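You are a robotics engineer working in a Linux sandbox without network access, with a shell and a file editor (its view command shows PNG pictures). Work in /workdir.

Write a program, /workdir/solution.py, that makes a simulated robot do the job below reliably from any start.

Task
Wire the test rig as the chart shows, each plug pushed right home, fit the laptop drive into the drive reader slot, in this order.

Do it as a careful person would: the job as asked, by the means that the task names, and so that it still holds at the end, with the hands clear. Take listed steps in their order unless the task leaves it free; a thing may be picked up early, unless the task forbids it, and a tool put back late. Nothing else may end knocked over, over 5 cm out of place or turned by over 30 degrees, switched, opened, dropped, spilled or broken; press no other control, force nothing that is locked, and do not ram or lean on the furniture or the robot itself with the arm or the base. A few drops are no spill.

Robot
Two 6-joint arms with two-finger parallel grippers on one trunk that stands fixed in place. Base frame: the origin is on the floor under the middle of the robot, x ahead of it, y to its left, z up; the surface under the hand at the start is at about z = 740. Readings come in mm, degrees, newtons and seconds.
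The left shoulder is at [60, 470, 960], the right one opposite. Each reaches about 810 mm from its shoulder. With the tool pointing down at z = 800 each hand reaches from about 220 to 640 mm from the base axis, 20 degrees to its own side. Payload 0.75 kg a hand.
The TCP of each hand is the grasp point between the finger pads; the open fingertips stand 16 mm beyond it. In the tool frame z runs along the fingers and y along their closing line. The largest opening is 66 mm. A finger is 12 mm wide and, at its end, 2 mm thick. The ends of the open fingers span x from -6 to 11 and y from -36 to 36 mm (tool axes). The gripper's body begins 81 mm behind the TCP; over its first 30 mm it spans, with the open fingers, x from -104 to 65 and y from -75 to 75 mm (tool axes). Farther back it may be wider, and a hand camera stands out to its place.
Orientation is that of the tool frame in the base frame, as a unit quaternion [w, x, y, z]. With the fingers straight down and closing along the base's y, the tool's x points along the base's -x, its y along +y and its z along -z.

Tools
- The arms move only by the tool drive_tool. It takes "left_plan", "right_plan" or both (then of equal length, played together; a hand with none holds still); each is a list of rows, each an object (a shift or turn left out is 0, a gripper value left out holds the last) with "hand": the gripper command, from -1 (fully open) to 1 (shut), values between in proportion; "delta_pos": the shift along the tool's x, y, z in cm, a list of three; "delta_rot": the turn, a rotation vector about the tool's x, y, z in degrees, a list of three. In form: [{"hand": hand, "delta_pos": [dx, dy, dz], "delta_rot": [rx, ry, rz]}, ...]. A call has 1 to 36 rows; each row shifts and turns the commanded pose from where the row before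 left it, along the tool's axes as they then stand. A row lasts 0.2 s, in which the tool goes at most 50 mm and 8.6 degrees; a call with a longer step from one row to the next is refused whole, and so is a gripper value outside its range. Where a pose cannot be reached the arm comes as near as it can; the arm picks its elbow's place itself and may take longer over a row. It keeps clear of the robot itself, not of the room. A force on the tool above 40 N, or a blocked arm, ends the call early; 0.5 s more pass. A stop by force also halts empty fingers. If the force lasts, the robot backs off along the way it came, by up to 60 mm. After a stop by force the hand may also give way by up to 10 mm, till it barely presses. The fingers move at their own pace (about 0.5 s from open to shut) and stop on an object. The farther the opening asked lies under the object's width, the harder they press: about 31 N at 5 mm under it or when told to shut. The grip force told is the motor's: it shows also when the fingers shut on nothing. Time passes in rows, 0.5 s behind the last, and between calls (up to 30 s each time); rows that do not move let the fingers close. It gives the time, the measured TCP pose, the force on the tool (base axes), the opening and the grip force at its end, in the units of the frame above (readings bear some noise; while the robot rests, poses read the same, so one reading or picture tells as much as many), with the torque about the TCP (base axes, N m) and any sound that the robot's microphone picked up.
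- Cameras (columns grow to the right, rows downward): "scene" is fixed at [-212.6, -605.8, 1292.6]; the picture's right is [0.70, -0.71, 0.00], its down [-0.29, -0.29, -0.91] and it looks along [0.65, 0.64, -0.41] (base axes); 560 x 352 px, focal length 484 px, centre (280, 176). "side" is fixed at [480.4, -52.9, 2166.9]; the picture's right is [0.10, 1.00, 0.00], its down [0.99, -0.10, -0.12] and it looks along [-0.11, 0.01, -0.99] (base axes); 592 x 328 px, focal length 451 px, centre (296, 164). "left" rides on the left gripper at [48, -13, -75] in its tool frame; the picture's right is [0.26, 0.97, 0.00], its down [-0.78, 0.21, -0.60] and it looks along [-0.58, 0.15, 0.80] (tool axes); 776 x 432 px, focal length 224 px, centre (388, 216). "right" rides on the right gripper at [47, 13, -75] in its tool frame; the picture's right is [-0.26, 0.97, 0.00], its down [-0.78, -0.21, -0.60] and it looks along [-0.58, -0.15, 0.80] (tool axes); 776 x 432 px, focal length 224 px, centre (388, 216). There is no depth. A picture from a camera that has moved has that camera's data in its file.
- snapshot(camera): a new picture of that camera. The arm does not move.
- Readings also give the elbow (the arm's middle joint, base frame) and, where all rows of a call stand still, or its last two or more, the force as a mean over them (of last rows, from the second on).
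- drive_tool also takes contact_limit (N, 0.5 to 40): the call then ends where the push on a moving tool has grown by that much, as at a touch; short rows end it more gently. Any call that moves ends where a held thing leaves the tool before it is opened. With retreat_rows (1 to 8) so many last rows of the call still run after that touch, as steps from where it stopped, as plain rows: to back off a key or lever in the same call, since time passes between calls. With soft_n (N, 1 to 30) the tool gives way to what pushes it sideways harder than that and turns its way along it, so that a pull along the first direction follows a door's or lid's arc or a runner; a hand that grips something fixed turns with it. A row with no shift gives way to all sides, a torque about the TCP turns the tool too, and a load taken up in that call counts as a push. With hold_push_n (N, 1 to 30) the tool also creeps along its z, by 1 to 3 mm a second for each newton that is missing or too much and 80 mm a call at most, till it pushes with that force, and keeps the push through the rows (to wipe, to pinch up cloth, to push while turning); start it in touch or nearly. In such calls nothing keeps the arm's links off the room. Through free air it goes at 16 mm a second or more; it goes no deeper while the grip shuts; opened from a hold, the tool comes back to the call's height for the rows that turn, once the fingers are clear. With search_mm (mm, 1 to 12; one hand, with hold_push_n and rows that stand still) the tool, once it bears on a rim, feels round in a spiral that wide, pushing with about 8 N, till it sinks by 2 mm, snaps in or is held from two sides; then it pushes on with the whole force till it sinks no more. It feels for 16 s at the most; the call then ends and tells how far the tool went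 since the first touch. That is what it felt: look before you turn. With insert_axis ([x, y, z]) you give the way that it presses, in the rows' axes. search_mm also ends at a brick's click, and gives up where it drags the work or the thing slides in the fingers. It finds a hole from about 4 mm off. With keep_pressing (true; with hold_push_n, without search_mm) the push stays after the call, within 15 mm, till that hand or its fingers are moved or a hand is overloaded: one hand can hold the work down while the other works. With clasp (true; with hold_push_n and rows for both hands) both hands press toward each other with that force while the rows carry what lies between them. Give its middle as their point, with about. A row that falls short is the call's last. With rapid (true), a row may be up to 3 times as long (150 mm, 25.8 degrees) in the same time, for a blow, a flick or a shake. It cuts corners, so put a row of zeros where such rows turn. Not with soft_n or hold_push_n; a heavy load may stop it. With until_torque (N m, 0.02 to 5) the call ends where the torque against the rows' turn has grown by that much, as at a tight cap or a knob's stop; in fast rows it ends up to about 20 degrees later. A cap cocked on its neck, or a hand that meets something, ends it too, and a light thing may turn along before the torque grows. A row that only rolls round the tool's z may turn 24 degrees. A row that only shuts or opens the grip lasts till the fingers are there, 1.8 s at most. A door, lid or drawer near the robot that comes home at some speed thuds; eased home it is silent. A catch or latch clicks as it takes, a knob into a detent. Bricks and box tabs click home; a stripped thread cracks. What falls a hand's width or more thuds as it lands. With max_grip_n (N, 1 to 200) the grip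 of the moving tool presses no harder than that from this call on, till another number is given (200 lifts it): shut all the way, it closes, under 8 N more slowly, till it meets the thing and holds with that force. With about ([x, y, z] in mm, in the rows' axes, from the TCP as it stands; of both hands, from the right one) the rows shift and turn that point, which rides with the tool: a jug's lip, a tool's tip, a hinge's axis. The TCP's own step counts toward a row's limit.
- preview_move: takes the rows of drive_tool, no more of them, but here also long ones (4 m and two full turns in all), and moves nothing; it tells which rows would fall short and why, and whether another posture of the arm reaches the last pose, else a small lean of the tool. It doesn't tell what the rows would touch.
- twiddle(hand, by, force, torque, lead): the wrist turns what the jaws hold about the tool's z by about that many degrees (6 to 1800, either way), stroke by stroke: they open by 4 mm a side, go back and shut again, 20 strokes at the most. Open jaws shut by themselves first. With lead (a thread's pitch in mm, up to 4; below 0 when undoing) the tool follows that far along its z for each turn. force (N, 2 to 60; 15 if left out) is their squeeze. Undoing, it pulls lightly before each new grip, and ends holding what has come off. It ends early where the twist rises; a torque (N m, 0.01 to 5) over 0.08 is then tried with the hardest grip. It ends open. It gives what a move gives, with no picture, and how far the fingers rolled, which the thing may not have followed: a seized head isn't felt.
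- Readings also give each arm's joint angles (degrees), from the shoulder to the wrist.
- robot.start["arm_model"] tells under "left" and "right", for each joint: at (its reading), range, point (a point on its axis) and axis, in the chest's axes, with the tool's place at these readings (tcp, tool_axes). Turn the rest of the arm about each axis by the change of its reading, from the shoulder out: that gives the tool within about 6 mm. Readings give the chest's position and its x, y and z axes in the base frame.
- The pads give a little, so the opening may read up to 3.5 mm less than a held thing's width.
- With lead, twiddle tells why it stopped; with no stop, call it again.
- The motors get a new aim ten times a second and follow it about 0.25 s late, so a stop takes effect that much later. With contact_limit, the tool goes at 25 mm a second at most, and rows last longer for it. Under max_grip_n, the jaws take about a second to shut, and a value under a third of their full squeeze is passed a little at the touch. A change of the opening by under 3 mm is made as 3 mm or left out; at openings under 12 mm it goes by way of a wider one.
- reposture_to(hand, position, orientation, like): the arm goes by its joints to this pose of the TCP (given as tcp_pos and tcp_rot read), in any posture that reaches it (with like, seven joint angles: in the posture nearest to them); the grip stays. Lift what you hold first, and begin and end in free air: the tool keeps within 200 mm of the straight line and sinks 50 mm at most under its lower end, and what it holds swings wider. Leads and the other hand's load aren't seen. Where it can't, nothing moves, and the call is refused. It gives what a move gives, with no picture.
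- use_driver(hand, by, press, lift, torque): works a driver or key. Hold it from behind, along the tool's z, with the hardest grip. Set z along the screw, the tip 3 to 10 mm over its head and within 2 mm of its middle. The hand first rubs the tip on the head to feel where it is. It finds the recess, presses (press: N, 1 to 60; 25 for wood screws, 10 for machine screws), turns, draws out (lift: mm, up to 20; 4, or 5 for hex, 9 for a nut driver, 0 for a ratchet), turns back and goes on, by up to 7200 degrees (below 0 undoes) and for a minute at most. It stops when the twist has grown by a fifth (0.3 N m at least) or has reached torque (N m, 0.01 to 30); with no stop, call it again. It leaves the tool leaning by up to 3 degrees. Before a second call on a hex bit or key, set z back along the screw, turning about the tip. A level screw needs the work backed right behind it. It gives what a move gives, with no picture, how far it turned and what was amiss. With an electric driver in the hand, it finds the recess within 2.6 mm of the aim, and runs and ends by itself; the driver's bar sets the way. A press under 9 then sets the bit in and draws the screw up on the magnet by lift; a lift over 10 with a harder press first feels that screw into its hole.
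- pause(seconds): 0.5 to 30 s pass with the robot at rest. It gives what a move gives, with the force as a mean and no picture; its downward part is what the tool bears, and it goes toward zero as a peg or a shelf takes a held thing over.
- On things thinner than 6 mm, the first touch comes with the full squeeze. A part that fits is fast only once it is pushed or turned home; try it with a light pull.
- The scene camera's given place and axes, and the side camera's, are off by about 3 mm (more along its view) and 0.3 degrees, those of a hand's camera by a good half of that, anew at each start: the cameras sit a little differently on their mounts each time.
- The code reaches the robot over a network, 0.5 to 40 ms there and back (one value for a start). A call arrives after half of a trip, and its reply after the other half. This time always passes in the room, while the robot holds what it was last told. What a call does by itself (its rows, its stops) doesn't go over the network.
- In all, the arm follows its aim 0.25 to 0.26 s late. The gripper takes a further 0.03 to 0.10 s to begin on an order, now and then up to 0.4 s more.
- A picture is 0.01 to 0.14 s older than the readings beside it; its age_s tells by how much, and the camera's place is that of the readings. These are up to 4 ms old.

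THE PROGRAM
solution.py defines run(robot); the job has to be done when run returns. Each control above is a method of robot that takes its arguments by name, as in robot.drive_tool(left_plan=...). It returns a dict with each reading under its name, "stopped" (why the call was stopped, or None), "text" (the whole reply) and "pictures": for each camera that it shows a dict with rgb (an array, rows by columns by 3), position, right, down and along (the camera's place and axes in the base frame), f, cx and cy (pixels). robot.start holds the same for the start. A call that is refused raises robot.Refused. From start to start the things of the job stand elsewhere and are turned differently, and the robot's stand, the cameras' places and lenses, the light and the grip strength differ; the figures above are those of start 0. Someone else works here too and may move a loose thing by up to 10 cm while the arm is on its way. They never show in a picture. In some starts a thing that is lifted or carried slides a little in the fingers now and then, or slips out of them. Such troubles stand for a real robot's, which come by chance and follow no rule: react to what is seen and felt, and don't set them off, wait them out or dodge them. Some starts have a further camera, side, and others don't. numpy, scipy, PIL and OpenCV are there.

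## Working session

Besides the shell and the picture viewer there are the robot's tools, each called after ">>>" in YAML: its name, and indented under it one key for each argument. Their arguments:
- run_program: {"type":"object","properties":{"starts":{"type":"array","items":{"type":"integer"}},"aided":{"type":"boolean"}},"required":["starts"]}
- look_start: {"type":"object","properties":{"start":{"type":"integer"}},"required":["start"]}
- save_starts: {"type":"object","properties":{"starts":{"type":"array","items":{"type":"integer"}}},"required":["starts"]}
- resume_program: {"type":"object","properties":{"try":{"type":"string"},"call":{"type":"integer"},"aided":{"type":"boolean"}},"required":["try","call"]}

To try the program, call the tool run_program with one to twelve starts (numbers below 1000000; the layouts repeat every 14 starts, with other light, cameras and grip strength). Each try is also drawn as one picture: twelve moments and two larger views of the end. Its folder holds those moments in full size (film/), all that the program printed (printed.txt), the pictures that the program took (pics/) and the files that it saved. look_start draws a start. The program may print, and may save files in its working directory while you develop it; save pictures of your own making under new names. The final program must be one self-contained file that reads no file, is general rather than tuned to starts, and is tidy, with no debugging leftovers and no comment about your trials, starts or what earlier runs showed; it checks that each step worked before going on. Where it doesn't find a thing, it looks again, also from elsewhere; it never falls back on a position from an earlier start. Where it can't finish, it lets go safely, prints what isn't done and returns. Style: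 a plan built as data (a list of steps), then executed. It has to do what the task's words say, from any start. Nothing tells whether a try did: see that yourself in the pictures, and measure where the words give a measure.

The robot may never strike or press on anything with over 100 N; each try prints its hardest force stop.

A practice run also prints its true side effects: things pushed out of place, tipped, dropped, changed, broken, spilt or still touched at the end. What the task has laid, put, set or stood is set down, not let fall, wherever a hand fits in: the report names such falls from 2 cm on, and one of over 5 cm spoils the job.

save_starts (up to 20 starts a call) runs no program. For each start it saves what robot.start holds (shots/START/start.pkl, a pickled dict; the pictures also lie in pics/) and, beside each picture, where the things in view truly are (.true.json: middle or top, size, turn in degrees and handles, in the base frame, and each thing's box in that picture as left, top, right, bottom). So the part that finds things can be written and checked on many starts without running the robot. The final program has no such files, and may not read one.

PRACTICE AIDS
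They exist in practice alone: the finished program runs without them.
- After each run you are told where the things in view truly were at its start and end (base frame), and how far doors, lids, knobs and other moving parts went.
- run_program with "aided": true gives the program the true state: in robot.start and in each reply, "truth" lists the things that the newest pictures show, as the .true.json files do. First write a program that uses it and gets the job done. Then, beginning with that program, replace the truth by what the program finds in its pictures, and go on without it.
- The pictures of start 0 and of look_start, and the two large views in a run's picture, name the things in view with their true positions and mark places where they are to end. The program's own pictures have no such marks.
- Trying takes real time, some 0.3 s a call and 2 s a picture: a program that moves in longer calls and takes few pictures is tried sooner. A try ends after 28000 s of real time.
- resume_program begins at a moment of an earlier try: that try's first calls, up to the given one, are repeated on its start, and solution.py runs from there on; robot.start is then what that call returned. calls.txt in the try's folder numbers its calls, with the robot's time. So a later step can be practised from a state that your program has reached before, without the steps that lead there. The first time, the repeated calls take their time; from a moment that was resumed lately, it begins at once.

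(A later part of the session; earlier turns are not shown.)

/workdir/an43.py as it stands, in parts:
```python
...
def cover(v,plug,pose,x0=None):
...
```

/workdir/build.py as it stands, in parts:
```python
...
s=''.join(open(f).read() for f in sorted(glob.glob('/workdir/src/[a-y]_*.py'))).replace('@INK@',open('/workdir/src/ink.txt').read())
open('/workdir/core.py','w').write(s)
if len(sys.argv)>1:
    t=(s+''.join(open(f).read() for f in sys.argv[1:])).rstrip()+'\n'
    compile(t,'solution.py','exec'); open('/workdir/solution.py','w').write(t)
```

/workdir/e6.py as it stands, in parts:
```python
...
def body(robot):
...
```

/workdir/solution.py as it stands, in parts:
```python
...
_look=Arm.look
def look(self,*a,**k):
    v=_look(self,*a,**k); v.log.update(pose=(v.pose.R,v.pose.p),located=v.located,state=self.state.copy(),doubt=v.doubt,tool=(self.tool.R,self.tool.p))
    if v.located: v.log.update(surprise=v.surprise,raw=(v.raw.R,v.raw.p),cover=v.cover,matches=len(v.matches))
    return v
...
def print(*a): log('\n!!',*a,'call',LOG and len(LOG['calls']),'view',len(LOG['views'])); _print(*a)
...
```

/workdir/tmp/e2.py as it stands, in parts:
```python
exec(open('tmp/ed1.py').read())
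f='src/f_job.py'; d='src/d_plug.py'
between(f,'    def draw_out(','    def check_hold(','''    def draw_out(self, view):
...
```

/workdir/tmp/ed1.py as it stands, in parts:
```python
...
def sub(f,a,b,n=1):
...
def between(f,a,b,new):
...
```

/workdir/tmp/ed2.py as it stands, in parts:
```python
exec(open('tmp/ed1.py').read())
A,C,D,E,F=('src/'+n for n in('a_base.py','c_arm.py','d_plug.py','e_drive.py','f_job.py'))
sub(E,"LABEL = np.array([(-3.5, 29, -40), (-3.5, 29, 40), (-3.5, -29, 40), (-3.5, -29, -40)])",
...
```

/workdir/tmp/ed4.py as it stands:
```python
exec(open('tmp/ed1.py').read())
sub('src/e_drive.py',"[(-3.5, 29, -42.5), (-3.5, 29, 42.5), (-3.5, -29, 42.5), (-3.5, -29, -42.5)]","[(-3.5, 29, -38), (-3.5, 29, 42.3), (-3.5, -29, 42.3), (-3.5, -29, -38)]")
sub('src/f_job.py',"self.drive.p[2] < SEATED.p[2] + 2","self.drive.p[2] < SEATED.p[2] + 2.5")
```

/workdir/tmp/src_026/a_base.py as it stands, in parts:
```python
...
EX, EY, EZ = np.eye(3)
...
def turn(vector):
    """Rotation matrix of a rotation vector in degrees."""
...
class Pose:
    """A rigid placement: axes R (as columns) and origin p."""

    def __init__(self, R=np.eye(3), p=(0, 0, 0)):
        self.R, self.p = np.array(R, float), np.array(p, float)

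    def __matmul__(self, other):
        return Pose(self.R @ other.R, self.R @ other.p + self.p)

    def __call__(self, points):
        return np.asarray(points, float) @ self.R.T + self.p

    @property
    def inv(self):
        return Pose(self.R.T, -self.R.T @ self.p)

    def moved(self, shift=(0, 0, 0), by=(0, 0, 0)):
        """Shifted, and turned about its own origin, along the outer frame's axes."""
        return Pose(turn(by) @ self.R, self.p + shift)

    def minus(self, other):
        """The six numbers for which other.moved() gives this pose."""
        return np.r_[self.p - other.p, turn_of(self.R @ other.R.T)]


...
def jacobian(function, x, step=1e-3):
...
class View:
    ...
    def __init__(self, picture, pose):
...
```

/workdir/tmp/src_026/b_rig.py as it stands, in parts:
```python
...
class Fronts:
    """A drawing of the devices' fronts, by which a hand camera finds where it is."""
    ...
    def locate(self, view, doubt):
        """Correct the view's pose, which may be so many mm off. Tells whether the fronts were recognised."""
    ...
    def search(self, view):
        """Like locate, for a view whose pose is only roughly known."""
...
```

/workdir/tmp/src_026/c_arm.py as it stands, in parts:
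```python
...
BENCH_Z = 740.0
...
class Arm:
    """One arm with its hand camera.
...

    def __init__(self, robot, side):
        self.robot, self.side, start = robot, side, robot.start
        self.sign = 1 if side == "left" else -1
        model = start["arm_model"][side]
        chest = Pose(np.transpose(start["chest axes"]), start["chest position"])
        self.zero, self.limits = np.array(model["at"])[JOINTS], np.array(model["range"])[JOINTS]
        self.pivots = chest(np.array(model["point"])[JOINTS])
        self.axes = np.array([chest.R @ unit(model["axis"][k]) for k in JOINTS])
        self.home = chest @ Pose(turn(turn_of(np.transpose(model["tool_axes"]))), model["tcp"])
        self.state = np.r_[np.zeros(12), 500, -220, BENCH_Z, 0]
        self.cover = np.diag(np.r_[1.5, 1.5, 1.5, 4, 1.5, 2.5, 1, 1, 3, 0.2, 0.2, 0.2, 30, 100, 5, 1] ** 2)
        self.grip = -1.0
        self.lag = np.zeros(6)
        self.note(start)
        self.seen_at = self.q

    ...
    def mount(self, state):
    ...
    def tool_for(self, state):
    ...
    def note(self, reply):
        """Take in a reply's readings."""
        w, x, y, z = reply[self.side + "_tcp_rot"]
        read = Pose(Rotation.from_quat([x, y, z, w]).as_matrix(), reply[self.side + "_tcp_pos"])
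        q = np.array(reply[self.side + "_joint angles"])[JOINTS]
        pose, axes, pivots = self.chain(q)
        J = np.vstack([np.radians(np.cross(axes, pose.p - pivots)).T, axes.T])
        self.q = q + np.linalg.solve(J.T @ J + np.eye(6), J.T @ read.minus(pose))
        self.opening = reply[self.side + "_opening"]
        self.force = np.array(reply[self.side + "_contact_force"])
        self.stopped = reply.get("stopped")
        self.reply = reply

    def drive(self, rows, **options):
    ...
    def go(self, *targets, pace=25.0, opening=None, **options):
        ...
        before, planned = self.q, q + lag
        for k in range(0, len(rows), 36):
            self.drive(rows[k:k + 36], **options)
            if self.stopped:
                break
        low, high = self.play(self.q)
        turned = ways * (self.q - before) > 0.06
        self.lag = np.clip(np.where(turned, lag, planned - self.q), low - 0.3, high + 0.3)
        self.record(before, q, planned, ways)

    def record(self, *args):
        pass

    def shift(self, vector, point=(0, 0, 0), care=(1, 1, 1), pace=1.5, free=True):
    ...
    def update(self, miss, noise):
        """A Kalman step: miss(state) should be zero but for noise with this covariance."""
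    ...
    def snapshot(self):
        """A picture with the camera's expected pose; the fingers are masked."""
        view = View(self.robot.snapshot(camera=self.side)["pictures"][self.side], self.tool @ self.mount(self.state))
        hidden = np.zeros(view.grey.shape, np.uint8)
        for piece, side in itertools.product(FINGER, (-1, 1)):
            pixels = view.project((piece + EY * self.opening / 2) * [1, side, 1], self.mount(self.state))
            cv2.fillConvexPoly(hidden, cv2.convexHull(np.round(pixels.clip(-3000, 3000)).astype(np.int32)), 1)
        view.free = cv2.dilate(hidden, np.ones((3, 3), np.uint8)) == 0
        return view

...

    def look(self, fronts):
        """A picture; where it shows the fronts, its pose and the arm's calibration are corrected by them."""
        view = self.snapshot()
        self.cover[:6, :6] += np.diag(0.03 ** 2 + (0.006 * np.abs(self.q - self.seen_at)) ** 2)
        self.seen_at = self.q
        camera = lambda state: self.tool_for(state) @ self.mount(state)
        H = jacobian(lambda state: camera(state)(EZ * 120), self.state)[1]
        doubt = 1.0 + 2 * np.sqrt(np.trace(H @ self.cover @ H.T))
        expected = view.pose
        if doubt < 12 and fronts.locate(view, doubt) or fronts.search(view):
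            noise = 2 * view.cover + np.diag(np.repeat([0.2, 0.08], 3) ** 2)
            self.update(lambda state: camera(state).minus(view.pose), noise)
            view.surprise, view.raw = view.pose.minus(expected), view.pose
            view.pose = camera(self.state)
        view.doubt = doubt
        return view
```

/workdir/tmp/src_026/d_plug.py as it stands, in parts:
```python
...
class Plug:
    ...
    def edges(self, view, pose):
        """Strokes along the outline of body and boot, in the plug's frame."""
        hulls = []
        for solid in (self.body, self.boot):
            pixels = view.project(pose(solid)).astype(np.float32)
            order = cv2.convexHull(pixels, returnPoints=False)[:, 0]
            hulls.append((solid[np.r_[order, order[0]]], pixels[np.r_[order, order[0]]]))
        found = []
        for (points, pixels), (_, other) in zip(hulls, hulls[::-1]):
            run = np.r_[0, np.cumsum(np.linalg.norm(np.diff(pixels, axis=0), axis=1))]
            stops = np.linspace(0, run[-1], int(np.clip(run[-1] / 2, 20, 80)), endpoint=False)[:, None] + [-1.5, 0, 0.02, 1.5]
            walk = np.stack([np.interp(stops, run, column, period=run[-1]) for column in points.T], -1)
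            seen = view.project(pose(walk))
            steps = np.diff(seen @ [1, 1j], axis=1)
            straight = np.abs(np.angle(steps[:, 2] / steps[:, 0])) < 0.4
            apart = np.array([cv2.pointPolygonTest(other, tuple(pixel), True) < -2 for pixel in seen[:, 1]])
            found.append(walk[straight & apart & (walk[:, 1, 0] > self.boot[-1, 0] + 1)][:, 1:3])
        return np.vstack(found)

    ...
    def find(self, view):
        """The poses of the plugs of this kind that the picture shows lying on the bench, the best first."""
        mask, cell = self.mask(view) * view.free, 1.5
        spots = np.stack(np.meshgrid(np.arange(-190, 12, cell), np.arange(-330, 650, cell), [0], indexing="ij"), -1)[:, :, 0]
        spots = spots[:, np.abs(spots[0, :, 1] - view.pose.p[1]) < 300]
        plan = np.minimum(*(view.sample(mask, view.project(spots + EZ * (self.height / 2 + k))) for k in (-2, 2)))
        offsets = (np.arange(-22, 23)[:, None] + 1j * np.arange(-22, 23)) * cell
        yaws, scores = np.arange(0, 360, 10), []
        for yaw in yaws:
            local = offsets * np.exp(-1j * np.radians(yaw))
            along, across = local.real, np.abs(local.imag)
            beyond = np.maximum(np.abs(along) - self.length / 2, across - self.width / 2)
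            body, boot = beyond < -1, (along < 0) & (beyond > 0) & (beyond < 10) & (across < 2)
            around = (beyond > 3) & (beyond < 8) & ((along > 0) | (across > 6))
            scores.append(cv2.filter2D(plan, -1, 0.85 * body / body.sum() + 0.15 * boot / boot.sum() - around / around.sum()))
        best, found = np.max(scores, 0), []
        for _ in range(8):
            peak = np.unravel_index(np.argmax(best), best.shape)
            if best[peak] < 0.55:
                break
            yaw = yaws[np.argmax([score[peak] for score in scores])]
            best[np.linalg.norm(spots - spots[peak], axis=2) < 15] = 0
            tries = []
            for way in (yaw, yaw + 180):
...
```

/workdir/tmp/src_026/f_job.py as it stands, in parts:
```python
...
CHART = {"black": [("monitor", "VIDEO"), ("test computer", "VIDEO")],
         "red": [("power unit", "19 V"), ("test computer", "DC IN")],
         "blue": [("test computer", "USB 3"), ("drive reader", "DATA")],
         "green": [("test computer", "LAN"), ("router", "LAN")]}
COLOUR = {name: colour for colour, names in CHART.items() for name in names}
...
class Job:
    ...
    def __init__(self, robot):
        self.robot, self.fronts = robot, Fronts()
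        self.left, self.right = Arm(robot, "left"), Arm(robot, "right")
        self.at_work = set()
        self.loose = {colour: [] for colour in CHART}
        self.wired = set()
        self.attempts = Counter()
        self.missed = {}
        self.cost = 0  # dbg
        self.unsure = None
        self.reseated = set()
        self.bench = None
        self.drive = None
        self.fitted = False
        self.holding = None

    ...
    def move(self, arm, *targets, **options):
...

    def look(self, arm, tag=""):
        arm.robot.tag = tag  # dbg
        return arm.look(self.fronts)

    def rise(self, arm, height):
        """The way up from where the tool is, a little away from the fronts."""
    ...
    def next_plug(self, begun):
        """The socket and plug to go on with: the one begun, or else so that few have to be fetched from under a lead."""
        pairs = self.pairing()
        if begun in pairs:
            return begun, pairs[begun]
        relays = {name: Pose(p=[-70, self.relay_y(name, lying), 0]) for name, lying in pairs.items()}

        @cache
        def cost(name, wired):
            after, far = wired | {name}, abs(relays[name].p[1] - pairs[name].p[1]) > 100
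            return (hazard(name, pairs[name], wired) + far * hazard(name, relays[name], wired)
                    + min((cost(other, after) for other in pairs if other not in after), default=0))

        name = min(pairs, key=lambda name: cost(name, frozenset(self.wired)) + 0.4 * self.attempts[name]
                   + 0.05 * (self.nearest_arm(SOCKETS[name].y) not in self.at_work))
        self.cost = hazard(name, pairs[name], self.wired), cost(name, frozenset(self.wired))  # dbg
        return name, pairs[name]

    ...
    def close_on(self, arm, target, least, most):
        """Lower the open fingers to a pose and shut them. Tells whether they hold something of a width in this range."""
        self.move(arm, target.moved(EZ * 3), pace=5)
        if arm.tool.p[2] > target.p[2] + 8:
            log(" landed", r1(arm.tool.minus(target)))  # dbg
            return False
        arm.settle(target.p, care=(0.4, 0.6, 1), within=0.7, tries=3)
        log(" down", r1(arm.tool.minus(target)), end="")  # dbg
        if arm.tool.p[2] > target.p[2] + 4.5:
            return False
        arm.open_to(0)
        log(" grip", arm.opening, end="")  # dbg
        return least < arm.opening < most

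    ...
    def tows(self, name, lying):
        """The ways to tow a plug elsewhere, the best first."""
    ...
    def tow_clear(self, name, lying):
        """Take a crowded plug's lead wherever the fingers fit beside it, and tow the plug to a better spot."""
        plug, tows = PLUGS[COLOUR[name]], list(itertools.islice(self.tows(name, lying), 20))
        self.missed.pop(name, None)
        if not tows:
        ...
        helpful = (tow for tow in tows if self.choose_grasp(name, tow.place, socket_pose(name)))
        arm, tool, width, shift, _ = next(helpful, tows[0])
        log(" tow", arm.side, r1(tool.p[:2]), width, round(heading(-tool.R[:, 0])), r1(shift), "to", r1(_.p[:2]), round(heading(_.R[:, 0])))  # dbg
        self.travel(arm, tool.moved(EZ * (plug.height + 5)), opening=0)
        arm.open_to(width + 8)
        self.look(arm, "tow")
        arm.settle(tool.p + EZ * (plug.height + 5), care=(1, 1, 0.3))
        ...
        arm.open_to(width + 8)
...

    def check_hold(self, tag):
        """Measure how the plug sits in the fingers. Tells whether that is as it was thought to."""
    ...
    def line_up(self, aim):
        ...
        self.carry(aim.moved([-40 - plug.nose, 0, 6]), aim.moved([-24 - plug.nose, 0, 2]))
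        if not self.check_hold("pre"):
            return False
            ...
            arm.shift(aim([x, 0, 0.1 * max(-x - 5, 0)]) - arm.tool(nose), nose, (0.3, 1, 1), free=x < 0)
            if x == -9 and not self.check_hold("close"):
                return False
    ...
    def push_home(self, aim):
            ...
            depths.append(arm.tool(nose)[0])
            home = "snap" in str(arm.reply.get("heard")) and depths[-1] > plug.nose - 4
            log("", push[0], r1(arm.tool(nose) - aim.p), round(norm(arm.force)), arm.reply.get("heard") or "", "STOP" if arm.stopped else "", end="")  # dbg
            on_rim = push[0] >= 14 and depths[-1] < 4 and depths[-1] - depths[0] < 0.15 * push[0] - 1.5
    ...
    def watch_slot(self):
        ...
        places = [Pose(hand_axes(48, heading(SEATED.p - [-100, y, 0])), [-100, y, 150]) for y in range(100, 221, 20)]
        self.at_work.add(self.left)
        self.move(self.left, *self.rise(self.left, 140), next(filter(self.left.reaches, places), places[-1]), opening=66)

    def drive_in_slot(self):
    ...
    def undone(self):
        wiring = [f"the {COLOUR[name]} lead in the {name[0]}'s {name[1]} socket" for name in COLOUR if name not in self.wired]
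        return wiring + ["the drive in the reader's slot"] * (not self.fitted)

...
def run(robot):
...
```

```bash
cd /workdir && cat > tmp/edf.py <<'EOF'
exec(open('tmp/ed1.py').read())
import re
A,B,C,D,E,F=('src/'+n for n in ('a_base.py','b_rig.py','c_arm.py','d_plug.py','e_drive.py','f_job.py'))
# arm
sub(C,'''    def __init__(self, robot, side):
        self.robot, self.side, start = robot, side, robot.start
''','''    def __init__(self, robot, side, fronts):
        self.robot, self.side, self.fronts, start = robot, side, fronts, robot.start
''')
sub(C,'''        self.record(before, q, planned, ways)

    def record(self, *args):
        pass
''','''        self.record(before, q, planned, ways)  # dbg
''')
between(C,'    def look(self, fronts):','\n\n\0' if False else '        self.cover[:6, :6] += np.diag(0.03','''    def look(self):
        """A picture; where it shows the fronts, its pose and the arm's calibration are corrected by them."""
        view = self.snapshot()
''')
sub(C,'''        camera = lambda state: self.tool_for(state) @ self.mount(state)
        H = jacobian(lambda state: camera(state)(EZ * 120), self.state)[1]
''','''        H = jacobian(lambda state: self.camera_for(state)(EZ * 120), self.state)[1]
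''')
sub(C,'''        expected = view.pose
        if doubt < 12 and fronts.locate(view, doubt) or fronts.search(view):''','''        expected = view.pose  # dbg
        if (doubt < 12 and self.fronts.locate(view, doubt)) or self.fronts.search(view):''')
sub(C,'''            self.update(lambda state: camera(state).minus(view.pose), noise)
            view.surprise, view.raw = view.pose.minus(expected), view.pose
            view.pose = camera(self.state)
        view.doubt = doubt
''','''            self.update(lambda state: self.camera_for(state).minus(view.pose), noise)
            view.surprise, view.raw = view.pose.minus(expected), view.pose  # dbg
            view.pose = self.camera_for(self.state)
        view.doubt = doubt  # dbg
''')
sub(C,'''    @property
    def tool(self):''','''    def camera_for(self, state):
        return self.tool_for(state) @ self.mount(state)

    @property
    def tool(self):''')
sub(C,'''["pictures"][self.side], self.tool @ self.mount(self.state))''','''["pictures"][self.side], self.camera_for(self.state))''')
sub(C,'''        self.stopped = reply.get("stopped")
        self.reply = reply
''','''        self.stopped = reply.get("stopped")
        self.heard = str(reply.get("heard") or "")
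''')
sub(C,'''        self.force = np.array(reply[self.side + "_contact_force"])
''','''        self.force = np.array(reply[self.side + "_contact_force"])  # dbg
''')
sub(C,'''        self.state = np.r_[np.zeros(12), 500, -220, BENCH_Z, 0]
''','''        # The state: six joint errors, the camera's shift and turn on its mount, the rig's place and turn.
        self.state = np.r_[np.zeros(12), 500, -220, BENCH_Z, 0]
''')
# plug
sub(D,'''            stops = np.linspace(0, run[-1], int(np.clip(run[-1] / 2, 20, 80)), endpoint=False)[:, None] + [-1.5, 0, 0.02, 1.5]
''','''            count = int(np.clip(run[-1] / 2, 20, 80))
            stops = np.linspace(0, run[-1], count, endpoint=False)[:, None] + [-1.5, 0, 0.02, 1.5]
''')
sub(D,'''        spots = np.stack(np.meshgrid(np.arange(-190, 12, cell), np.arange(-330, 650, cell), [0], indexing="ij"), -1)[:, :, 0]
        spots = spots[:, np.abs(spots[0, :, 1] - view.pose.p[1]) < 300]
''','''        xs, ys = np.arange(-190, 12, cell), np.arange(-330, 650, cell)
        spots = np.stack(np.meshgrid(xs, ys[np.abs(ys - view.pose.p[1]) < 300], [0], indexing="ij"), -1)[:, :, 0]
''')
sub(D,'''            scores.append(cv2.filter2D(plan, -1, 0.85 * body / body.sum() + 0.15 * boot / boot.sum() - around / around.sum()))
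''','''            kernel = 0.85 * body / body.sum() + 0.15 * boot / boot.sum() - around / around.sum()
            scores.append(cv2.filter2D(plan, -1, kernel))
''')
# job
sub(F,'''        self.robot, self.fronts = robot, Fronts()
        self.left, self.right = Arm(robot, "left"), Arm(robot, "right")
        self.at_work = set()
        self.loose = {colour: [] for colour in CHART}
        self.wired = set()
        self.attempts = Counter()
        self.missed = {}
        self.cost = 0  # dbg
        self.unsure = None
        self.reseated = set()
        self.bench = None
        self.drive = None
''','''        self.robot, fronts = robot, Fronts()
        self.left, self.right = Arm(robot, "left", fronts), Arm(robot, "right", fronts)
        self.at_work = set()  # the arms that are not parked
        self.loose = {colour: [] for colour in CHART}  # where plugs were seen lying
        self.wired = set()  # the sockets that have their plugs
        self.reseated = set()
        self.attempts = Counter()
        self.missed = {}  # for a socket, where its plug lay when it could not be gripped
        self.cost = 0  # dbg
        self.unsure = None  # a socket whose plug left the fingers during the push
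        self.bench = None  # the newest view of the bench
        self.drive = None  # where the drive was seen standing
''')
sub(F,'''    def look(self, arm, tag=""):
        arm.robot.tag = tag  # dbg
        return arm.look(self.fronts)

''','')
s=open(F).read()
s=re.sub(r'self\.look\((self\.holding\.arm|self\.left|self\.right|arm), (?:"[^"]*" \+ COLOUR\[name\]|COLOUR\[name\] \+ "[^"]*"|"[^"]*"|tag)\)',r'\1.look()',s)
open(F,'w').write(s)
sub(F,'def check_hold(self, tag):','def check_hold(self):')
sub(F,'self.check_hold("pre")','self.check_hold()')
sub(F,'self.check_hold("close")','self.check_hold()')
sub(F,'''"snap" in str(arm.reply.get("heard"))''','''"snap" in arm.heard''')
sub(F,'''arm.reply.get("heard") or ""''','''arm.heard''',2)
sub(F,'''        """The socket and plug to go on with: the one begun, or else so that few have to be fetched from under a lead."""''',
'''        """The socket and plug to go on with: the one begun, or else so that few must be fetched from under a lead."""''')
sub(F,'''        """Lower the open fingers to a pose and shut them. Tells whether they hold something of a width in this range."""''',
'''        """Lower the open fingers to a pose and shut them. Tells whether they hold a thing of a width in this range."""''')
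sub(F,'''        self.at_work.add(self.left)
        self.move(self.left, *self.rise(self.left, 140), next(filter(self.left.reaches, places), places[-1]), opening=66)
''','''        place = next(filter(self.left.reaches, places), places[-1])
        self.at_work.add(self.left)
        self.move(self.left, *self.rise(self.left, 140), place, opening=66)
''')
sub(F,'''        wiring = [f"the {COLOUR[name]} lead in the {name[0]}'s {name[1]} socket" for name in COLOUR if name not in self.wired]
''','''        wiring = [f"the {colour} lead in the {device}'s {label} socket"
                  for (device, label), colour in COLOUR.items() if (device, label) not in self.wired]
''')
sub(F,'''        arm, tool, width, shift, _ = next(helpful, tows[0])
''','''        arm, tool, width, shift, _ = next(helpful, tows[0])
''')
sub(F,'''        self.look(arm, "tow")''','''        arm.look()''') if 'self.look(arm, "tow")' in open(F).read() else None
# debug tags from the caller
Y='src/y_dbg.txt'
sub(Y,'''def look(self,*a,**k):
''','''def look(self,*a,**k):
    import sys; fr=sys._getframe(1); nm=fr.f_locals.get('name'); self.robot.tag=fr.f_code.co_name+(' '+COLOUR[nm] if nm in COLOUR else '')
''')
EOF
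python tmp/edf.py && cat > final.py <<'EOF'
import subprocess,re,ast,sys
subprocess.run([sys.executable,'/workdir/build.py'],check=True)
lines=[l for l in open('/workdir/core.py').read().split('\n') if not l.rstrip().endswith('# dbg')]
t='\n'.join(lines).rstrip()+'\n'
compile(t,'solution.py','exec')
assert 'dbg' not in re.sub(r'LETTERING = """.*?"""','',t,flags=re.S)
open('/workdir/solution.py','w').write(t)
tree=ast.parse(t)
names=[n.id for n in ast.walk(tree) if isinstance(n,ast.Name) and isinstance(n.ctx,ast.Load)]+[n.attr for n in ast.walk(tree) if isinstance(n,ast.Attribute) and isinstance(n.ctx,ast.Load)]
for n in ast.walk(tree):
    if isinstance(n,(ast.FunctionDef,ast.ClassDef)) and n.name not in names and not n.name.startswith('__'): print('unused def',n.name)
    if isinstance(n,ast.Name) and isinstance(n.ctx,ast.Store) and n.id not in names: print('unused name',n.id,n.lineno)
    if isinstance(n,ast.Attribute) and isinstance(n.ctx,ast.Store) and n.attr not in names: print('unused attr',n.attr,n.lineno)
    if isinstance(n,(ast.Import,ast.ImportFrom)):
        for a in n.names:
            if (a.asname or a.name) not in names: print('unused import',a.name)
for f in ast.walk(tree):
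    if isinstance(f,ast.FunctionDef):
        loads={n.id for n in ast.walk(f) if isinstance(n,ast.Name) and isinstance(n.ctx,ast.Load)}
        for n in ast.walk(f):
            if isinstance(n,ast.Name) and isinstance(n.ctx,ast.Store) and n.id not in loads and n.id!='_': print('unused local',f.name,n.id,n.lineno)
        for a in f.args.args:
            if a.arg not in loads: print('unused arg',f.name,a.arg)
import builtins,symtable
top=symtable.symtable(t,'s','exec'); glob={s.get_name() for s in top.get_symbols() if s.is_assigned() or s.is_imported() or s.is_namespace()}
def walk(tb):
    for s in tb.get_symbols():
        if s.is_global() and s.is_referenced() and s.get_name() not in glob and not hasattr(builtins,s.get_name()): print('undefined',s.get_name(),tb.get_name())
    for c in tb.get_children(): walk(c)
walk(top)
for k,l in enumerate(t.split('\n')):
    if len(l)>120: print('long',k+1,len(l))
print(len(t.split('\n')),'lines')
EOF
python final.py && python -c "import solution; print('ok')"; grep -n "\.look(\|reply" solution.py
```

```text
unused name _ 474
unused name _ 643
unused name _ 779
unused name _ 802
unused name _ 945
unused name _ 1369
unused name _ 1415
unused name _ 1515
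unused name _ 1579
unused name _ 305
unused name _ 330
unused name _ 827
unused name _ 1179
unused name _ 1179
unused name _ 1179
unused name _ 1211
unused name _ 1227
unused name _ 1470
unused name _ 1504
unused name _ 739
unused name _ 1347
unused local find_drive score 870
unused local find_drive score 873
unused arg rig self
unused arg move self
unused arg rise self
1597 lines
ok
523:    def note(self, reply):
524:        """Take in a reply's readings."""
525:        w, x, y, z = reply[self.side + "_tcp_rot"]
526:        read = Pose(Rotation.from_quat([x, y, z, w]).as_matrix(), reply[self.side + "_tcp_pos"])
527:        q = np.array(reply[self.side + "_joint angles"])[JOINTS]
531:        self.opening = reply[self.side + "_opening"]
532:        self.stopped = reply.get("stopped")
533:        self.heard = str(reply.get("heard") or "")
1051:                if arm.look().located:
1056:            arm.look()
1062:        self.bench = view = arm.look()
1164:        above = arm.look()
1172:        sight = plug.measure(arm.look(), sight.pose, (2, 2, 0.5, 3, 2, 4))
1230:        arm.look()
1264:        held, expected, view = self.holding, self.holding.now, self.holding.arm.look()
1390:            view = arm.look()
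1434:            sight = find_drive(self.right.look(), STANDING_Z, np.arange(-210, 40, 3.0),
1450:        view = self.left.look()
1461:            sight = measure_drive(arm.look(), self.drive, spread, lowest=-15)
1478:        held, expected, view = self.holding, self.holding.now, self.left.look()
```

```bash
cd /workdir && sed -n 1,20p solution.py && sed -n 215,225p solution.py | cut -c1-130 && sed -n 880,1300p solution.py
```

```text
"""Wire the test rig as its chart shows, then fit the laptop drive into the drive reader slot.

All places are in the rig's frame, in mm: x runs into the devices' fronts (which lie in x = 0), y along the
rig to the left (the drive reader's socket is at y = 0) and z up from the bench top. The hand cameras find
this frame from the lettering on the fronts, which also calibrates the arms as they work.
"""
import base64
import itertools
from collections import Counter, namedtuple
from contextlib import suppress
from dataclasses import dataclass
from functools import cache, cached_property, partial

import cv2
import numpy as np
from scipy.spatial.transform import Rotation

# ----------------------------------------------------------------------------------------------- geometry

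EX, EY, EZ = np.eye(3)
    ("router", "LAN"): Socket(-96, 12.9, 9.1),
    ("router", "WAN"): Socket(-144, 12.9, 9.1),
}
LETTERING = """
iVBORw0KGgoAAAANSUhEUgAAC7gAAAEYAQAAAADkAoZ0AAAUN0lEQVR42u2dwY7kOHKGKdBY9mFgHgwYY2BR3KNvNuDLHgrJeZR5BsOHPhSSKvShj/0I
/Sos1GH3DXxcNvowx1F7DuZiOaIjgpRSylJmKbMztzzV8c/mVkuVpUx9okLBYDAoBIvFYrFYLBaLxWKxWCwWi8VisVgsFovFYrFYLBaLxWKxWCwWi8Vi
sVgsFovFYrFYLBaL9VuRy0GYHJRXXdO53DcZdoiNkN620t9q2mRdgXuCV1RBReSeZc6RuAfrZdgA944hXUFZ9fBKErjLzv1bkvm/04S7+MjYr6Ik+gZe
hftWCNmJvnIPyF2xmbkS920ThZOdjjLcEfftjLtnRtdQFBZQ26bTaeBuK/dOeuZ+Pe5Ggkdzz9z/7txV5a72uEe2M9fmroH7rfIz7pvE7f263L3QbbzZ
DNw3hfvtHXO/6nMVuft4c6P8durP3G7YzlyT+2bHHTquwL32m25vuL1f1X/XA/fW5STTfwzcDXO/nnqZiPvb2xtN3Mf4zK1m7leMz+RI3O9u9cA9DNzf
Mfcrcu/UyB2fqzn7yl09Mvcrcvcjd4F+ZG8H7pK5X9G+vxHYb2pv32qD3JtOj9w/sx95RX+mcN+81R8LdzXY9yaf3N4bMFs690JlYXJuhTCJXk0HBzI0
dPU7Vd9Dv//GuZvWRmBF/VUJdOyZ3HXOyQJQl4OlkSp8WqApS8LAnh74mw/lPffw45vuN2EX1Qjg3lfuHXJX4Vacxb0Hph68JIfc0TuS2L6TsDSKCN3j

CHART = {"black": [("monitor", "VIDEO"), ("test computer", "VIDEO")],
         "red": [("power unit", "19 V"), ("test computer", "DC IN")],
         "blue": [("test computer", "USB 3"), ("drive reader", "DATA")],
         "green": [("test computer", "LAN"), ("router", "LAN")]}
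COLOUR = {name: colour for colour, names in CHART.items() for name in names}
TWIN = {name: twin for names in CHART.values() for name, twin in (names, names[::-1])}
HAND_BODY = np.array([point for xs, ys, zs in (((-15, 20), range(-75, 76, 10), (-81, -100)),
                                               ((35, 65), (-35, 0, 35), (-68, -110)),
                                               ((-104, -70), (-20, 20), (-106,)))
                      for point in itertools.product(xs, ys, zs)], float)
CARRY_Z = 65.0
DRIVE_HOLD = Pose(hand_axes(0, 90), [0, 0, 40])
PLUG_OFFSETS = [(0, 0, 0), (0, 0, 0), (0, 0, -1.4), (0, 0, 1.2), (0, 1, -0.7), (0, -1, -0.7)]
DRIVE_OFFSETS = [(0, 0, 0), (0, 0, 0), (-1.5, 0, 0), (1.5, 0, 0), (0, -2, 0), (0, 2, 0), (0, 0, 0)]
PUSHES = [(6, 0, 0), (10, 0, 0), (14, 0, 0), (18, 0, 0),
          *((push, *rock) for push in (22, 25) for rock in ((0, 0), (3, 0), (-3, 0), (0, 3), (0, -3))), (30, 0, 0)]

Grasp = namedtuple("Grasp", "arm hold")
Tow = namedtuple("Tow", "arm tool width shift place")  # the lead is gripped where it has this width


@dataclass
class Held:
    """What a hand holds: a plug, or else the drive."""

    arm: Arm
    plug: Plug | None
    hold: Pose  # the tool in the thing's frame, as it was meant to grip
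    pose: Pose  # the thing in the tool's frame, as it was last measured
    opening: float

    @property
    def now(self):
        return self.arm.tool @ self.pose


def socket_pose(name):
    return Pose(p=[0, SOCKETS[name].y, SOCKET_Z])


def plug_hold(plug, lean, depth):
    """The tool's pose in a plug's frame: the fingertips so far behind its front, and just off the bench."""
    axes = hand_axes(lean)
    middle, heel = axes @ [np.mean(TIP_X), 0, TIP_Z], axes @ [TIP_X[1], 0, TIP_Z]
    return Pose(axes, [-depth - middle[0], 0, 1.2 - plug.height / 2 - heel[2]])


def overview(y):
    return Pose(hand_axes(15), [-140, y, 190])


def trailing(pose, handle, shift):
    """Where a plug ends up when its cable is taken at a point and towed by this shift."""
    length, front = norm(pose.p - handle), pose.p
    for point in np.linspace(handle, handle + shift, 8):
        front = point + length * unit(front - point)
    return Pose(turn(EZ * heading(front - handle - shift)), front)


def hazard(name, lying, wired):
    """How badly a loose plug is covered by the leads that hang from these sockets.

    A lead that is wired at both ends counts most: if it is caught and lifted, it pulls its own plugs out.
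    """
    x, y, _ = PLUGS[COLOUR[name]].middle(lying)
    if TWIN[name] in wired:
        y = np.clip(y, SOCKETS[TWIN[name]].y - 160, SOCKETS[TWIN[name]].y + 160)
    total = 0.0
    for other in wired:
        closed = TWIN[other] in wired
        beneath = np.exp(-((y - SOCKETS[other].y) / 30) ** 2) * np.interp(x, [-140, -75, -50], [0.7, 1, 5])
        total += beneath * (1 + 3 * closed) + 4 * (closed and SOCKETS[other].y < y < SOCKETS[TWIN[other]].y)
    return total


class Job:
    """The robot at the rig, with what it knows of the plugs and the drive."""

    def __init__(self, robot):
        self.robot, fronts = robot, Fronts()
        self.left, self.right = Arm(robot, "left", fronts), Arm(robot, "right", fronts)
        self.at_work = set()  # the arms that are not parked
        self.loose = {colour: [] for colour in CHART}  # where plugs were seen lying
        self.wired = set()  # the sockets that have their plugs
        self.reseated = set()
        self.attempts = Counter()
        self.missed = {}  # for a socket, where its plug lay when it could not be gripped
        self.unsure = None  # a socket whose plug left the fingers during the push
        self.bench = None  # the newest view of the bench
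        self.drive = None  # where the drive was seen standing
        self.fitted = False
        self.holding = None

    # ------------------------------------------------------------------------------------------ getting about

    def move(self, arm, *targets, **options):
        arm.go(*targets, **options)
        if arm.stopped:
            raise Trouble(arm.stopped)

    def rise(self, arm, height):
        """The way up from where the tool is, a little away from the fronts."""
        tool = arm.tool
        return [tool.moved([-8, 0, height - tool.p[2]])] if tool.p[2] < height - 5 else []

    def travel(self, arm, target, **options):
        """Take an empty hand to a pose, over the top of everything, after the other has made room."""
        for other in self.at_work - {arm}:
            self.park(other)
        self.at_work.add(arm)
        height = 135.0 if min(arm.tool.p[1], target.p[1]) < -90 else 85.0
        over = [target.moved(EZ * (height - target.p[2]))] if target.p[2] < height - 5 else []
        self.move(arm, *self.rise(arm, height), *over, target, **options)

    def park(self, arm):
        self.move(arm, *self.rise(arm, 140), Pose(hand_axes(35), [-130, arm.middle + arm.sign * 330, 230]))
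        self.at_work.discard(arm)

    def nearest_arm(self, y):
        return self.left if y > self.left.middle else self.right

    def clearance(self, tool, opening):
        """How far the hand stays from the devices, the wired plugs and the drive."""
        fingers = np.linspace(FINGER[0][:2], FINGER[0][3:5], 12).reshape(-1, 3)
        fingers = np.vstack([fingers, *FINGER[1:]]) + EY * opening / 2
        points = tool(np.vstack([fingers, fingers * [1, -1, 1], HAND_BODY]))
        boxes = [(Pose(), (0, device.right, 0), (90, device.left, device.top)) for device in DEVICES.values()]
        boxes.append((Pose(), (42, DEVICES["monitor"].right - 5, 0), (90, DEVICES["monitor"].left + 5, 150)))
        for name in self.wired:
            half = PLUGS[COLOUR[name]].width / 2
            boxes.append((socket_pose(name), (-42, -half, -SOCKET_Z), (0, half, 6)))
        if self.drive:
            boxes.append((self.drive, -DRIVE_SIZE / 2 - 8, DRIVE_SIZE / 2 + 5))
            boxes.append((self.drive, (-27, -48, -55), (27, 48, -26)))
        return min(np.maximum(low - frame.inv(points), frame.inv(points) - high).max(1).min()
                   for frame, low, high in boxes)

    def carry(self, *places, **options):
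        """Take the held thing through these poses of its own."""
        held = self.holding
        held.arm.go(*(place @ held.pose.inv for place in places), **options)
        self.check_grip()
        if held.arm.stopped:
            raise Trouble(held.arm.stopped)

    def check_grip(self):
        if self.holding.arm.opening < self.holding.opening - 2:
            self.holding = None
            raise Trouble("it slipped out of the fingers")

    def release(self):
        """Open the fingers and take the hand up and back."""
        held, self.holding = self.holding, None
        held.arm.open_to(held.opening + (12 if held.plug else 24))
        ways = ([-8, 0, 25], [-20, 0, 55]) if held.plug else ([0, 0, 45], [-20, 0, 65])
        self.move(held.arm, *(held.arm.tool.moved(way) for way in ways))

    # ------------------------------------------------------------------------------------------------ looking

    def calibrate(self):
        """Let each arm measure its camera against its fingers, and itself against the fronts."""
        for arm in (self.left, self.right):
            self.move(arm, Pose(hand_axes(72), [-110, arm.middle + arm.sign * 230, 330]), opening=66)
        for arm in (self.right, self.left):
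            for lean in (64, 80, 56):
                if arm.find_fingers():
                    break
                self.move(arm, Pose(hand_axes(lean), arm.tool.p))
            for lean, y, z in ((50, 230, 130), (40, 160, 150), (50, 290, 150), (45, 200, 110)):
                self.travel(arm, Pose(hand_axes(lean), [-80, arm.middle + arm.sign * y, z]))
                if arm.look().located:
                    break
            else:
                raise Trouble("the devices' fronts were not found")
            self.travel(arm, Pose(hand_axes(35), [-80, arm.middle + arm.sign * 100, 90]))
            arm.look()

    def look_down(self, y, arm):
        """Look at the bench around this y and note the loose plugs there. Gives their poses."""
        arm = arm if arm.reaches(overview(y)) else self.nearest_arm(y)
        self.travel(arm, overview(y), opening=66)
        self.bench = view = arm.look()
        seen = []
        for colour, plug in PLUGS.items():
            sockets = [SOCKETS[name].y for name in CHART[colour]]
            low, high = max(y - 160, min(sockets) - 200), min(y + 160, max(sockets) + 260)
            wired = [view.project(plug.middle(socket_pose(name))) for name in self.wired.intersection(CHART[colour])]
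            if len(wired) < 2 and low < high:
                fresh = [level(pose, plug.height / 2) for pose in plug.find(view) if low < pose.p[1] < high
                         and all(norm(view.project(plug.middle(pose)) - pixel) > 14 for pixel in wired)]
                stale = [old for old in self.loose[colour] if all(norm(old.p - new.p) > 25 for new in fresh)]
                self.loose[colour] = (fresh + sorted(stale, key=lambda old: -abs(old.p[1] - y)))[:2 - len(wired)]
                seen += fresh
        return seen

    def survey(self):
        """Look along the bench for all the plugs and the drive."""
        for y in (500, 400, 290, 170, 50, -70):
            self.look_down(y, self.nearest_arm(y))
        self.seek_drive()

    def pairing(self):
        """For each open socket, where its plug lies; for one that has not been seen, where to look first."""
        pairs = {}
        for colour, names in CHART.items():
            names = [name for name in names if name not in self.wired]
            poses = self.loose[colour] + [socket_pose(name).moved([-100, 0, 0]) for name in names]
            pairs.update(zip(names, sorted(poses[:len(names)], key=lambda pose: -pose.p[1])))
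        return pairs

    def relay_y(self, name, lying):
        """The y nearest to a plug from which the arm that serves its socket takes it with ease."""
        arm = self.nearest_arm(SOCKETS[name].y)
        past = min(60, abs(SOCKETS[name].y - arm.middle) + 20)
        return arm.middle + arm.sign * max(arm.sign * (lying.p[1] - arm.middle), past)

    def next_plug(self, begun):
        """The socket and plug to go on with: the one begun, or else so that few must be fetched from under a lead."""
        pairs = self.pairing()
        if begun in pairs:
            return begun, pairs[begun]
        relays = {name: Pose(p=[-70, self.relay_y(name, lying), 0]) for name, lying in pairs.items()}

        @cache
        def cost(name, wired):
            after, far = wired | {name}, abs(relays[name].p[1] - pairs[name].p[1]) > 100
            return (hazard(name, pairs[name], wired) + far * hazard(name, relays[name], wired)
                    + min((cost(other, after) for other in pairs if other not in after), default=0))

        name = min(pairs, key=lambda name: cost(name, frozenset(self.wired)) + 0.4 * self.attempts[name]
                   + 0.05 * (self.nearest_arm(SOCKETS[name].y) not in self.at_work))
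        return name, pairs[name]

    def seek_plug(self, begun):
        """Look where the next plug should lie, then ever farther aside. Gives its socket and its pose."""
        for aside in (0, 20, -60, 70, -140, 140, -230, 230):
            name, lying = self.next_plug(begun)
            seen = self.look_down(np.clip(lying.p[1] + aside, -150, 560), self.nearest_arm(SOCKETS[name].y))
            name, lying = self.next_plug(begun)
            if lying in seen:
                return name, lying
        self.attempts[name] += 3
        raise Trouble(f"a {COLOUR[name]} plug was not found")

    # ------------------------------------------------------------------------------------------ taking a plug

    def choose_grasp(self, name, lying, goal):
        """The arm and hold that reach the plug and its goal with the most room, or None."""
        plug, options = PLUGS[COLOUR[name]], []
        for arm, lean, depth in itertools.product((self.left, self.right), (25, 15, 35, 6), (13, 10, 17)):
            hold = plug_hold(plug, lean, depth)
            room = min(self.clearance(place @ hold, plug.width + 9) for place in (lying, goal))
            cost = abs(lean - 24) / 10 + abs(depth - 13) / 4 + 1.5 * max(3 - room, 0)
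            if room > -1:
                options.append((cost - arm.sign * (goal.p[1] - arm.middle) / 1000, Grasp(arm, hold)))
        for bend, (cost, (arm, hold)) in itertools.product((48, 36), sorted(options, key=lambda option: option[0])):
            if all(arm.reaches((place @ hold).moved(EZ * up), least)
                   for place, least in ((lying, bend), (goal, 48)) for up in (0, 50)):
                return Grasp(arm, hold)
        return None

    def close_on(self, arm, target, least, most):
        """Lower the open fingers to a pose and shut them. Tells whether they hold a thing of a width in this range."""
        self.move(arm, target.moved(EZ * 3), pace=5)
        if arm.tool.p[2] > target.p[2] + 8:
            return False
        arm.settle(target.p, care=(0.4, 0.6, 1), within=0.7, tries=3)
        if arm.tool.p[2] > target.p[2] + 4.5:
            return False
        arm.open_to(0)
        return least < arm.opening < most

    def pick_plug(self, name, lying, arm, hold):
        """Grip a plug; the fingers come down shut and then spread, to push cables aside. Gives a view from above."""
        plug = PLUGS[COLOUR[name]]

        def grip_pose(seen):
            """The tool's pose for the plug, tilted as that is if there is room."""
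            tools = plug.resting(seen) @ hold, level(seen, lying.p[2]) @ hold
            return max(tools, key=lambda tool: min(self.clearance(tool, plug.width + 9), 2))

        self.missed[name] = lying
        self.travel(arm, (lying @ hold).moved([-5, 0, 50]), opening=plug.width + 25)
        above = arm.look()
        sight = max((plug.measure(above, lying, (3, 3, up, 3, 4 * up, 4)) for up in (0.5, 2.0)),
                    key=lambda sight: round(sight.quality, 1))
        if sight.quality < 0.6:
            raise Trouble(f"a {COLOUR[name]} plug is not where it was")
        arm.open_to(0)
        self.move(arm, grip_pose(sight.pose).moved(EZ * (plug.height + 3)), pace=10)
        arm.open_to(plug.width + 13)
        sight = plug.measure(arm.look(), sight.pose, (2, 2, 0.5, 3, 2, 4))
        if sight.quality < 0.5:
            raise Trouble(f"a {COLOUR[name]} plug has moved")
        if not self.close_on(arm, grip_pose(sight.pose), plug.width - 2.2, plug.width + 0.6):
            raise Trouble(f"something lay in the way beside a {COLOUR[name]} plug")
        del self.missed[name]
        self.loose[COLOUR[name]] = [pose for pose in self.loose[COLOUR[name]] if norm(pose.p - lying.p) > 10]
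        along, _, up, _, pitch, _ = (hold @ arm.tool.inv @ sight.pose).minus(Pose())
        self.holding = Held(arm, plug, hold, hold.inv @ Pose(turn(EY * pitch), [along, 0, up]), arm.opening)
        return above

    def crowding(self, plug, others, place):
        """How bad a place on the bench is for taking a plug from."""
        around = place(lattice(range(-45, 12, 3), np.linspace(-1, 1, 15) * (plug.width / 2 + 12), [-2]))
        room = self.clearance(place @ plug_hold(plug, 20, 13), plug.width + 13)
        return (5 * self.bench.sample(others, self.bench.project(around)).mean() + max(6 - room, 0) / 6
                + (heading(place.R[:, 0]) / 130) ** 2 + max(abs(place.p[0] + 80) - 45, 0) / 30)

    def bare_places(self, plug, y, asides):
        """Places to lay a plug at this y or so far aside, the best first."""
        others = other_leads(self.bench, plug)
        places = [Pose(p=[x, y + aside, plug.height / 2]) for aside in asides for x in (-85, -70, -100, -55, -115)]
        return sorted(places, key=lambda place: self.crowding(plug, others, place) + abs(place.p[1] - y) / 80)

    def tows(self, name, lying):
        """The ways to tow a plug elsewhere, the best first."""
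        plug, view, options = PLUGS[COLOUR[name]], self.bench, []
        others, chance = other_leads(view, plug), np.random.default_rng(self.attempts[name])
        for handle, width in plug.handles(view, lying):
            beside = handle(lattice(range(-8, 9, 2), np.outer((-1, 1), width / 2 + np.arange(1, 8, 2)).flat, [-2]))
            grip_cost = (12 * view.sample(others, view.project(beside)).mean() + norm(handle.p - lying.p) / 300
                         + 0.2 * (width == plug.width) + 0.1 * self.attempts[name] * chance.random())
            for way, far in itertools.product(range(0, 360, 30), (30, 55)):
                shift = turn(EZ * way) @ EX * far
                place = lying.moved(shift) if width == plug.width else trailing(lying, handle.p, shift)
                pulled = width == plug.width or shift @ (lying.p - handle.p) < 0
                if pulled and norm(place.p - lying.p) > 20 and -165 < (handle.p + shift)[0] < -20:
                    cost = self.crowding(plug, others, place) + (far + abs(place.p[1] - SOCKETS[name].y)) / 500
                    options.append((grip_cost + cost, handle, width, shift, place))
        for _, handle, width, shift, place in sorted(options, key=lambda option: option[0]):
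            for way, lean in itertools.product((0, 180), (8, 22)):
                tool = handle @ Pose(turn(EZ * way)) @ plug_hold(plug, lean, 0)
                arm, ends = self.nearest_arm(handle.p[1]), (tool, tool.moved(shift))
                if abs(heading(-tool.R[:, 0])) < 100 and all(
                        self.clearance(end, width + 8) > 2 and arm.reaches(end, 36) for end in ends):
                    yield Tow(arm, tool, width, shift, place)
                    break

    def tow_clear(self, name, lying):
        """Take a crowded plug's lead wherever the fingers fit beside it, and tow the plug to a better spot."""
        plug, tows = PLUGS[COLOUR[name]], list(itertools.islice(self.tows(name, lying), 20))
        self.missed.pop(name, None)
        if not tows:
            raise Trouble(f"a {COLOUR[name]} plug lies out of reach")
        helpful = (tow for tow in tows if self.choose_grasp(name, tow.place, socket_pose(name)))
        arm, tool, width, shift, _ = next(helpful, tows[0])
        self.travel(arm, tool.moved(EZ * (plug.height + 5)), opening=0)
        arm.open_to(width + 8)
        arm.look()
        arm.settle(tool.p + EZ * (plug.height + 5), care=(1, 1, 0.3))
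        if self.close_on(arm, tool, 1.5, width + 3):
            self.move(arm, arm.tool.moved(shift + EZ), pace=8)
        arm.open_to(width + 8)
        self.move(arm, arm.tool.moved(EZ * 25), pace=8)

    def draw_out(self, view):
        """If this view shows a cable across the gripped plug's nose or boot, slide the plug from under it."""
        held, plug = self.holding, self.holding.plug
        others, side = other_leads(view, plug), plug.width / 2 + 2

        def crossed(xs, ys, zs):
            pixels = view.project(held.now(lattice(xs, ys, zs)))
            return ((view.sample(others, pixels) > 0.5) & (view.on_plane(pixels, 2, 0.0)[:, 0] < 0)).sum() > 7

        def barred(distance):
            return crossed(np.arange(-4, plug.nose + distance + 6, 2), (-side, side), range(0, 25, 3))

        if barred(0):
            distances = (-30, -20)
        elif crossed(np.arange(-35, 0, 1.5) - plug.length, (-3, 0, 3), [0]):
            distances = [distance for distance in (40, 30, 20, 10) if not barred(distance)]
        else:
            return
        for distance in distances:
            shift = level(held.now, 0).R @ [distance, 0, 3]
            tool, nose = held.arm.tool.moved(shift), held.now(EX * plug.nose) + shift
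            if nose[0] < -12 and self.clearance(tool, plug.width) > 3 and held.arm.reaches(tool):
                return self.carry(held.now.moved(shift), pace=8)

    def check_hold(self):
        """Measure how the plug sits in the fingers. Tells whether that is as it was thought to."""
        self.check_grip()
        held, expected, view = self.holding, self.holding.now, self.holding.arm.look()
        view.free &= cv2.dilate(other_leads(view, held.plug, PLUGS["black"]), np.ones((3, 3))) < 0.5
        measure = partial(held.plug.measure, view, spread=(3, 0.4, 2, 0.7, 8, 0.7), least_seen=0.4)
        sight = measure(expected)
        if sight.quality < 0.8:
            meant = held.arm.tool @ held.hold.inv
            slid = best_sight(measure, (swung(meant, held.hold(EZ * 10), EX * along, EY * pitch)
                                        for along in (0, 8, -8) for pitch in (0, -18, 15, -36)), 0.95)
            sight = slid if slid.quality > sight.quality + 0.12 else sight
        pose = sight.pose.moved(0.6 * unit(sight.pose.p - view.pose.p))
        change = pose.minus(expected)
        if sight.quality > 0.6:
            held.pose = held.arm.tool.inv @ pose
        return sight.quality > 0.6 and norm(change[:3]) < 2 and norm(change[3:]) < 3

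    def bring_over(self, place):
        """Lift the held plug clear of the cables and take it over a place, with the hand as for a level plug."""
        held = self.holding
        self.carry(held.now.moved([-8, 0, CARRY_Z - held.now.p[2]]), level(place, CARRY_Z) @ held.hold @ held.pose)

    def lay_down(self, place):
        """Set the held plug down on the bench."""
        held = self.holding
        self.bring_over(place)
        self.carry(place.moved(EZ) @ held.hold @ held.pose, pace=12)
        self.release()

    def relay(self, name, lying):
        """Lay a plug where an arm can take it on to its socket. Tells whether any arm could do so."""
        plug, y = PLUGS[COLOUR[name]], self.relay_y(name, lying)
        if not self.choose_grasp(name, lying, lying):
            return False
        self.look_down(y, self.nearest_arm(lying.p[1]))
        for place in self.bare_places(plug, y, -self.nearest_arm(y).sign * np.arange(0, 73, 12)):
            grasp = self.choose_grasp(name, lying, place)
            if grasp and self.choose_grasp(name, place, socket_pose(name)):
                self.draw_out(self.pick_plug(name, lying, *grasp))
```

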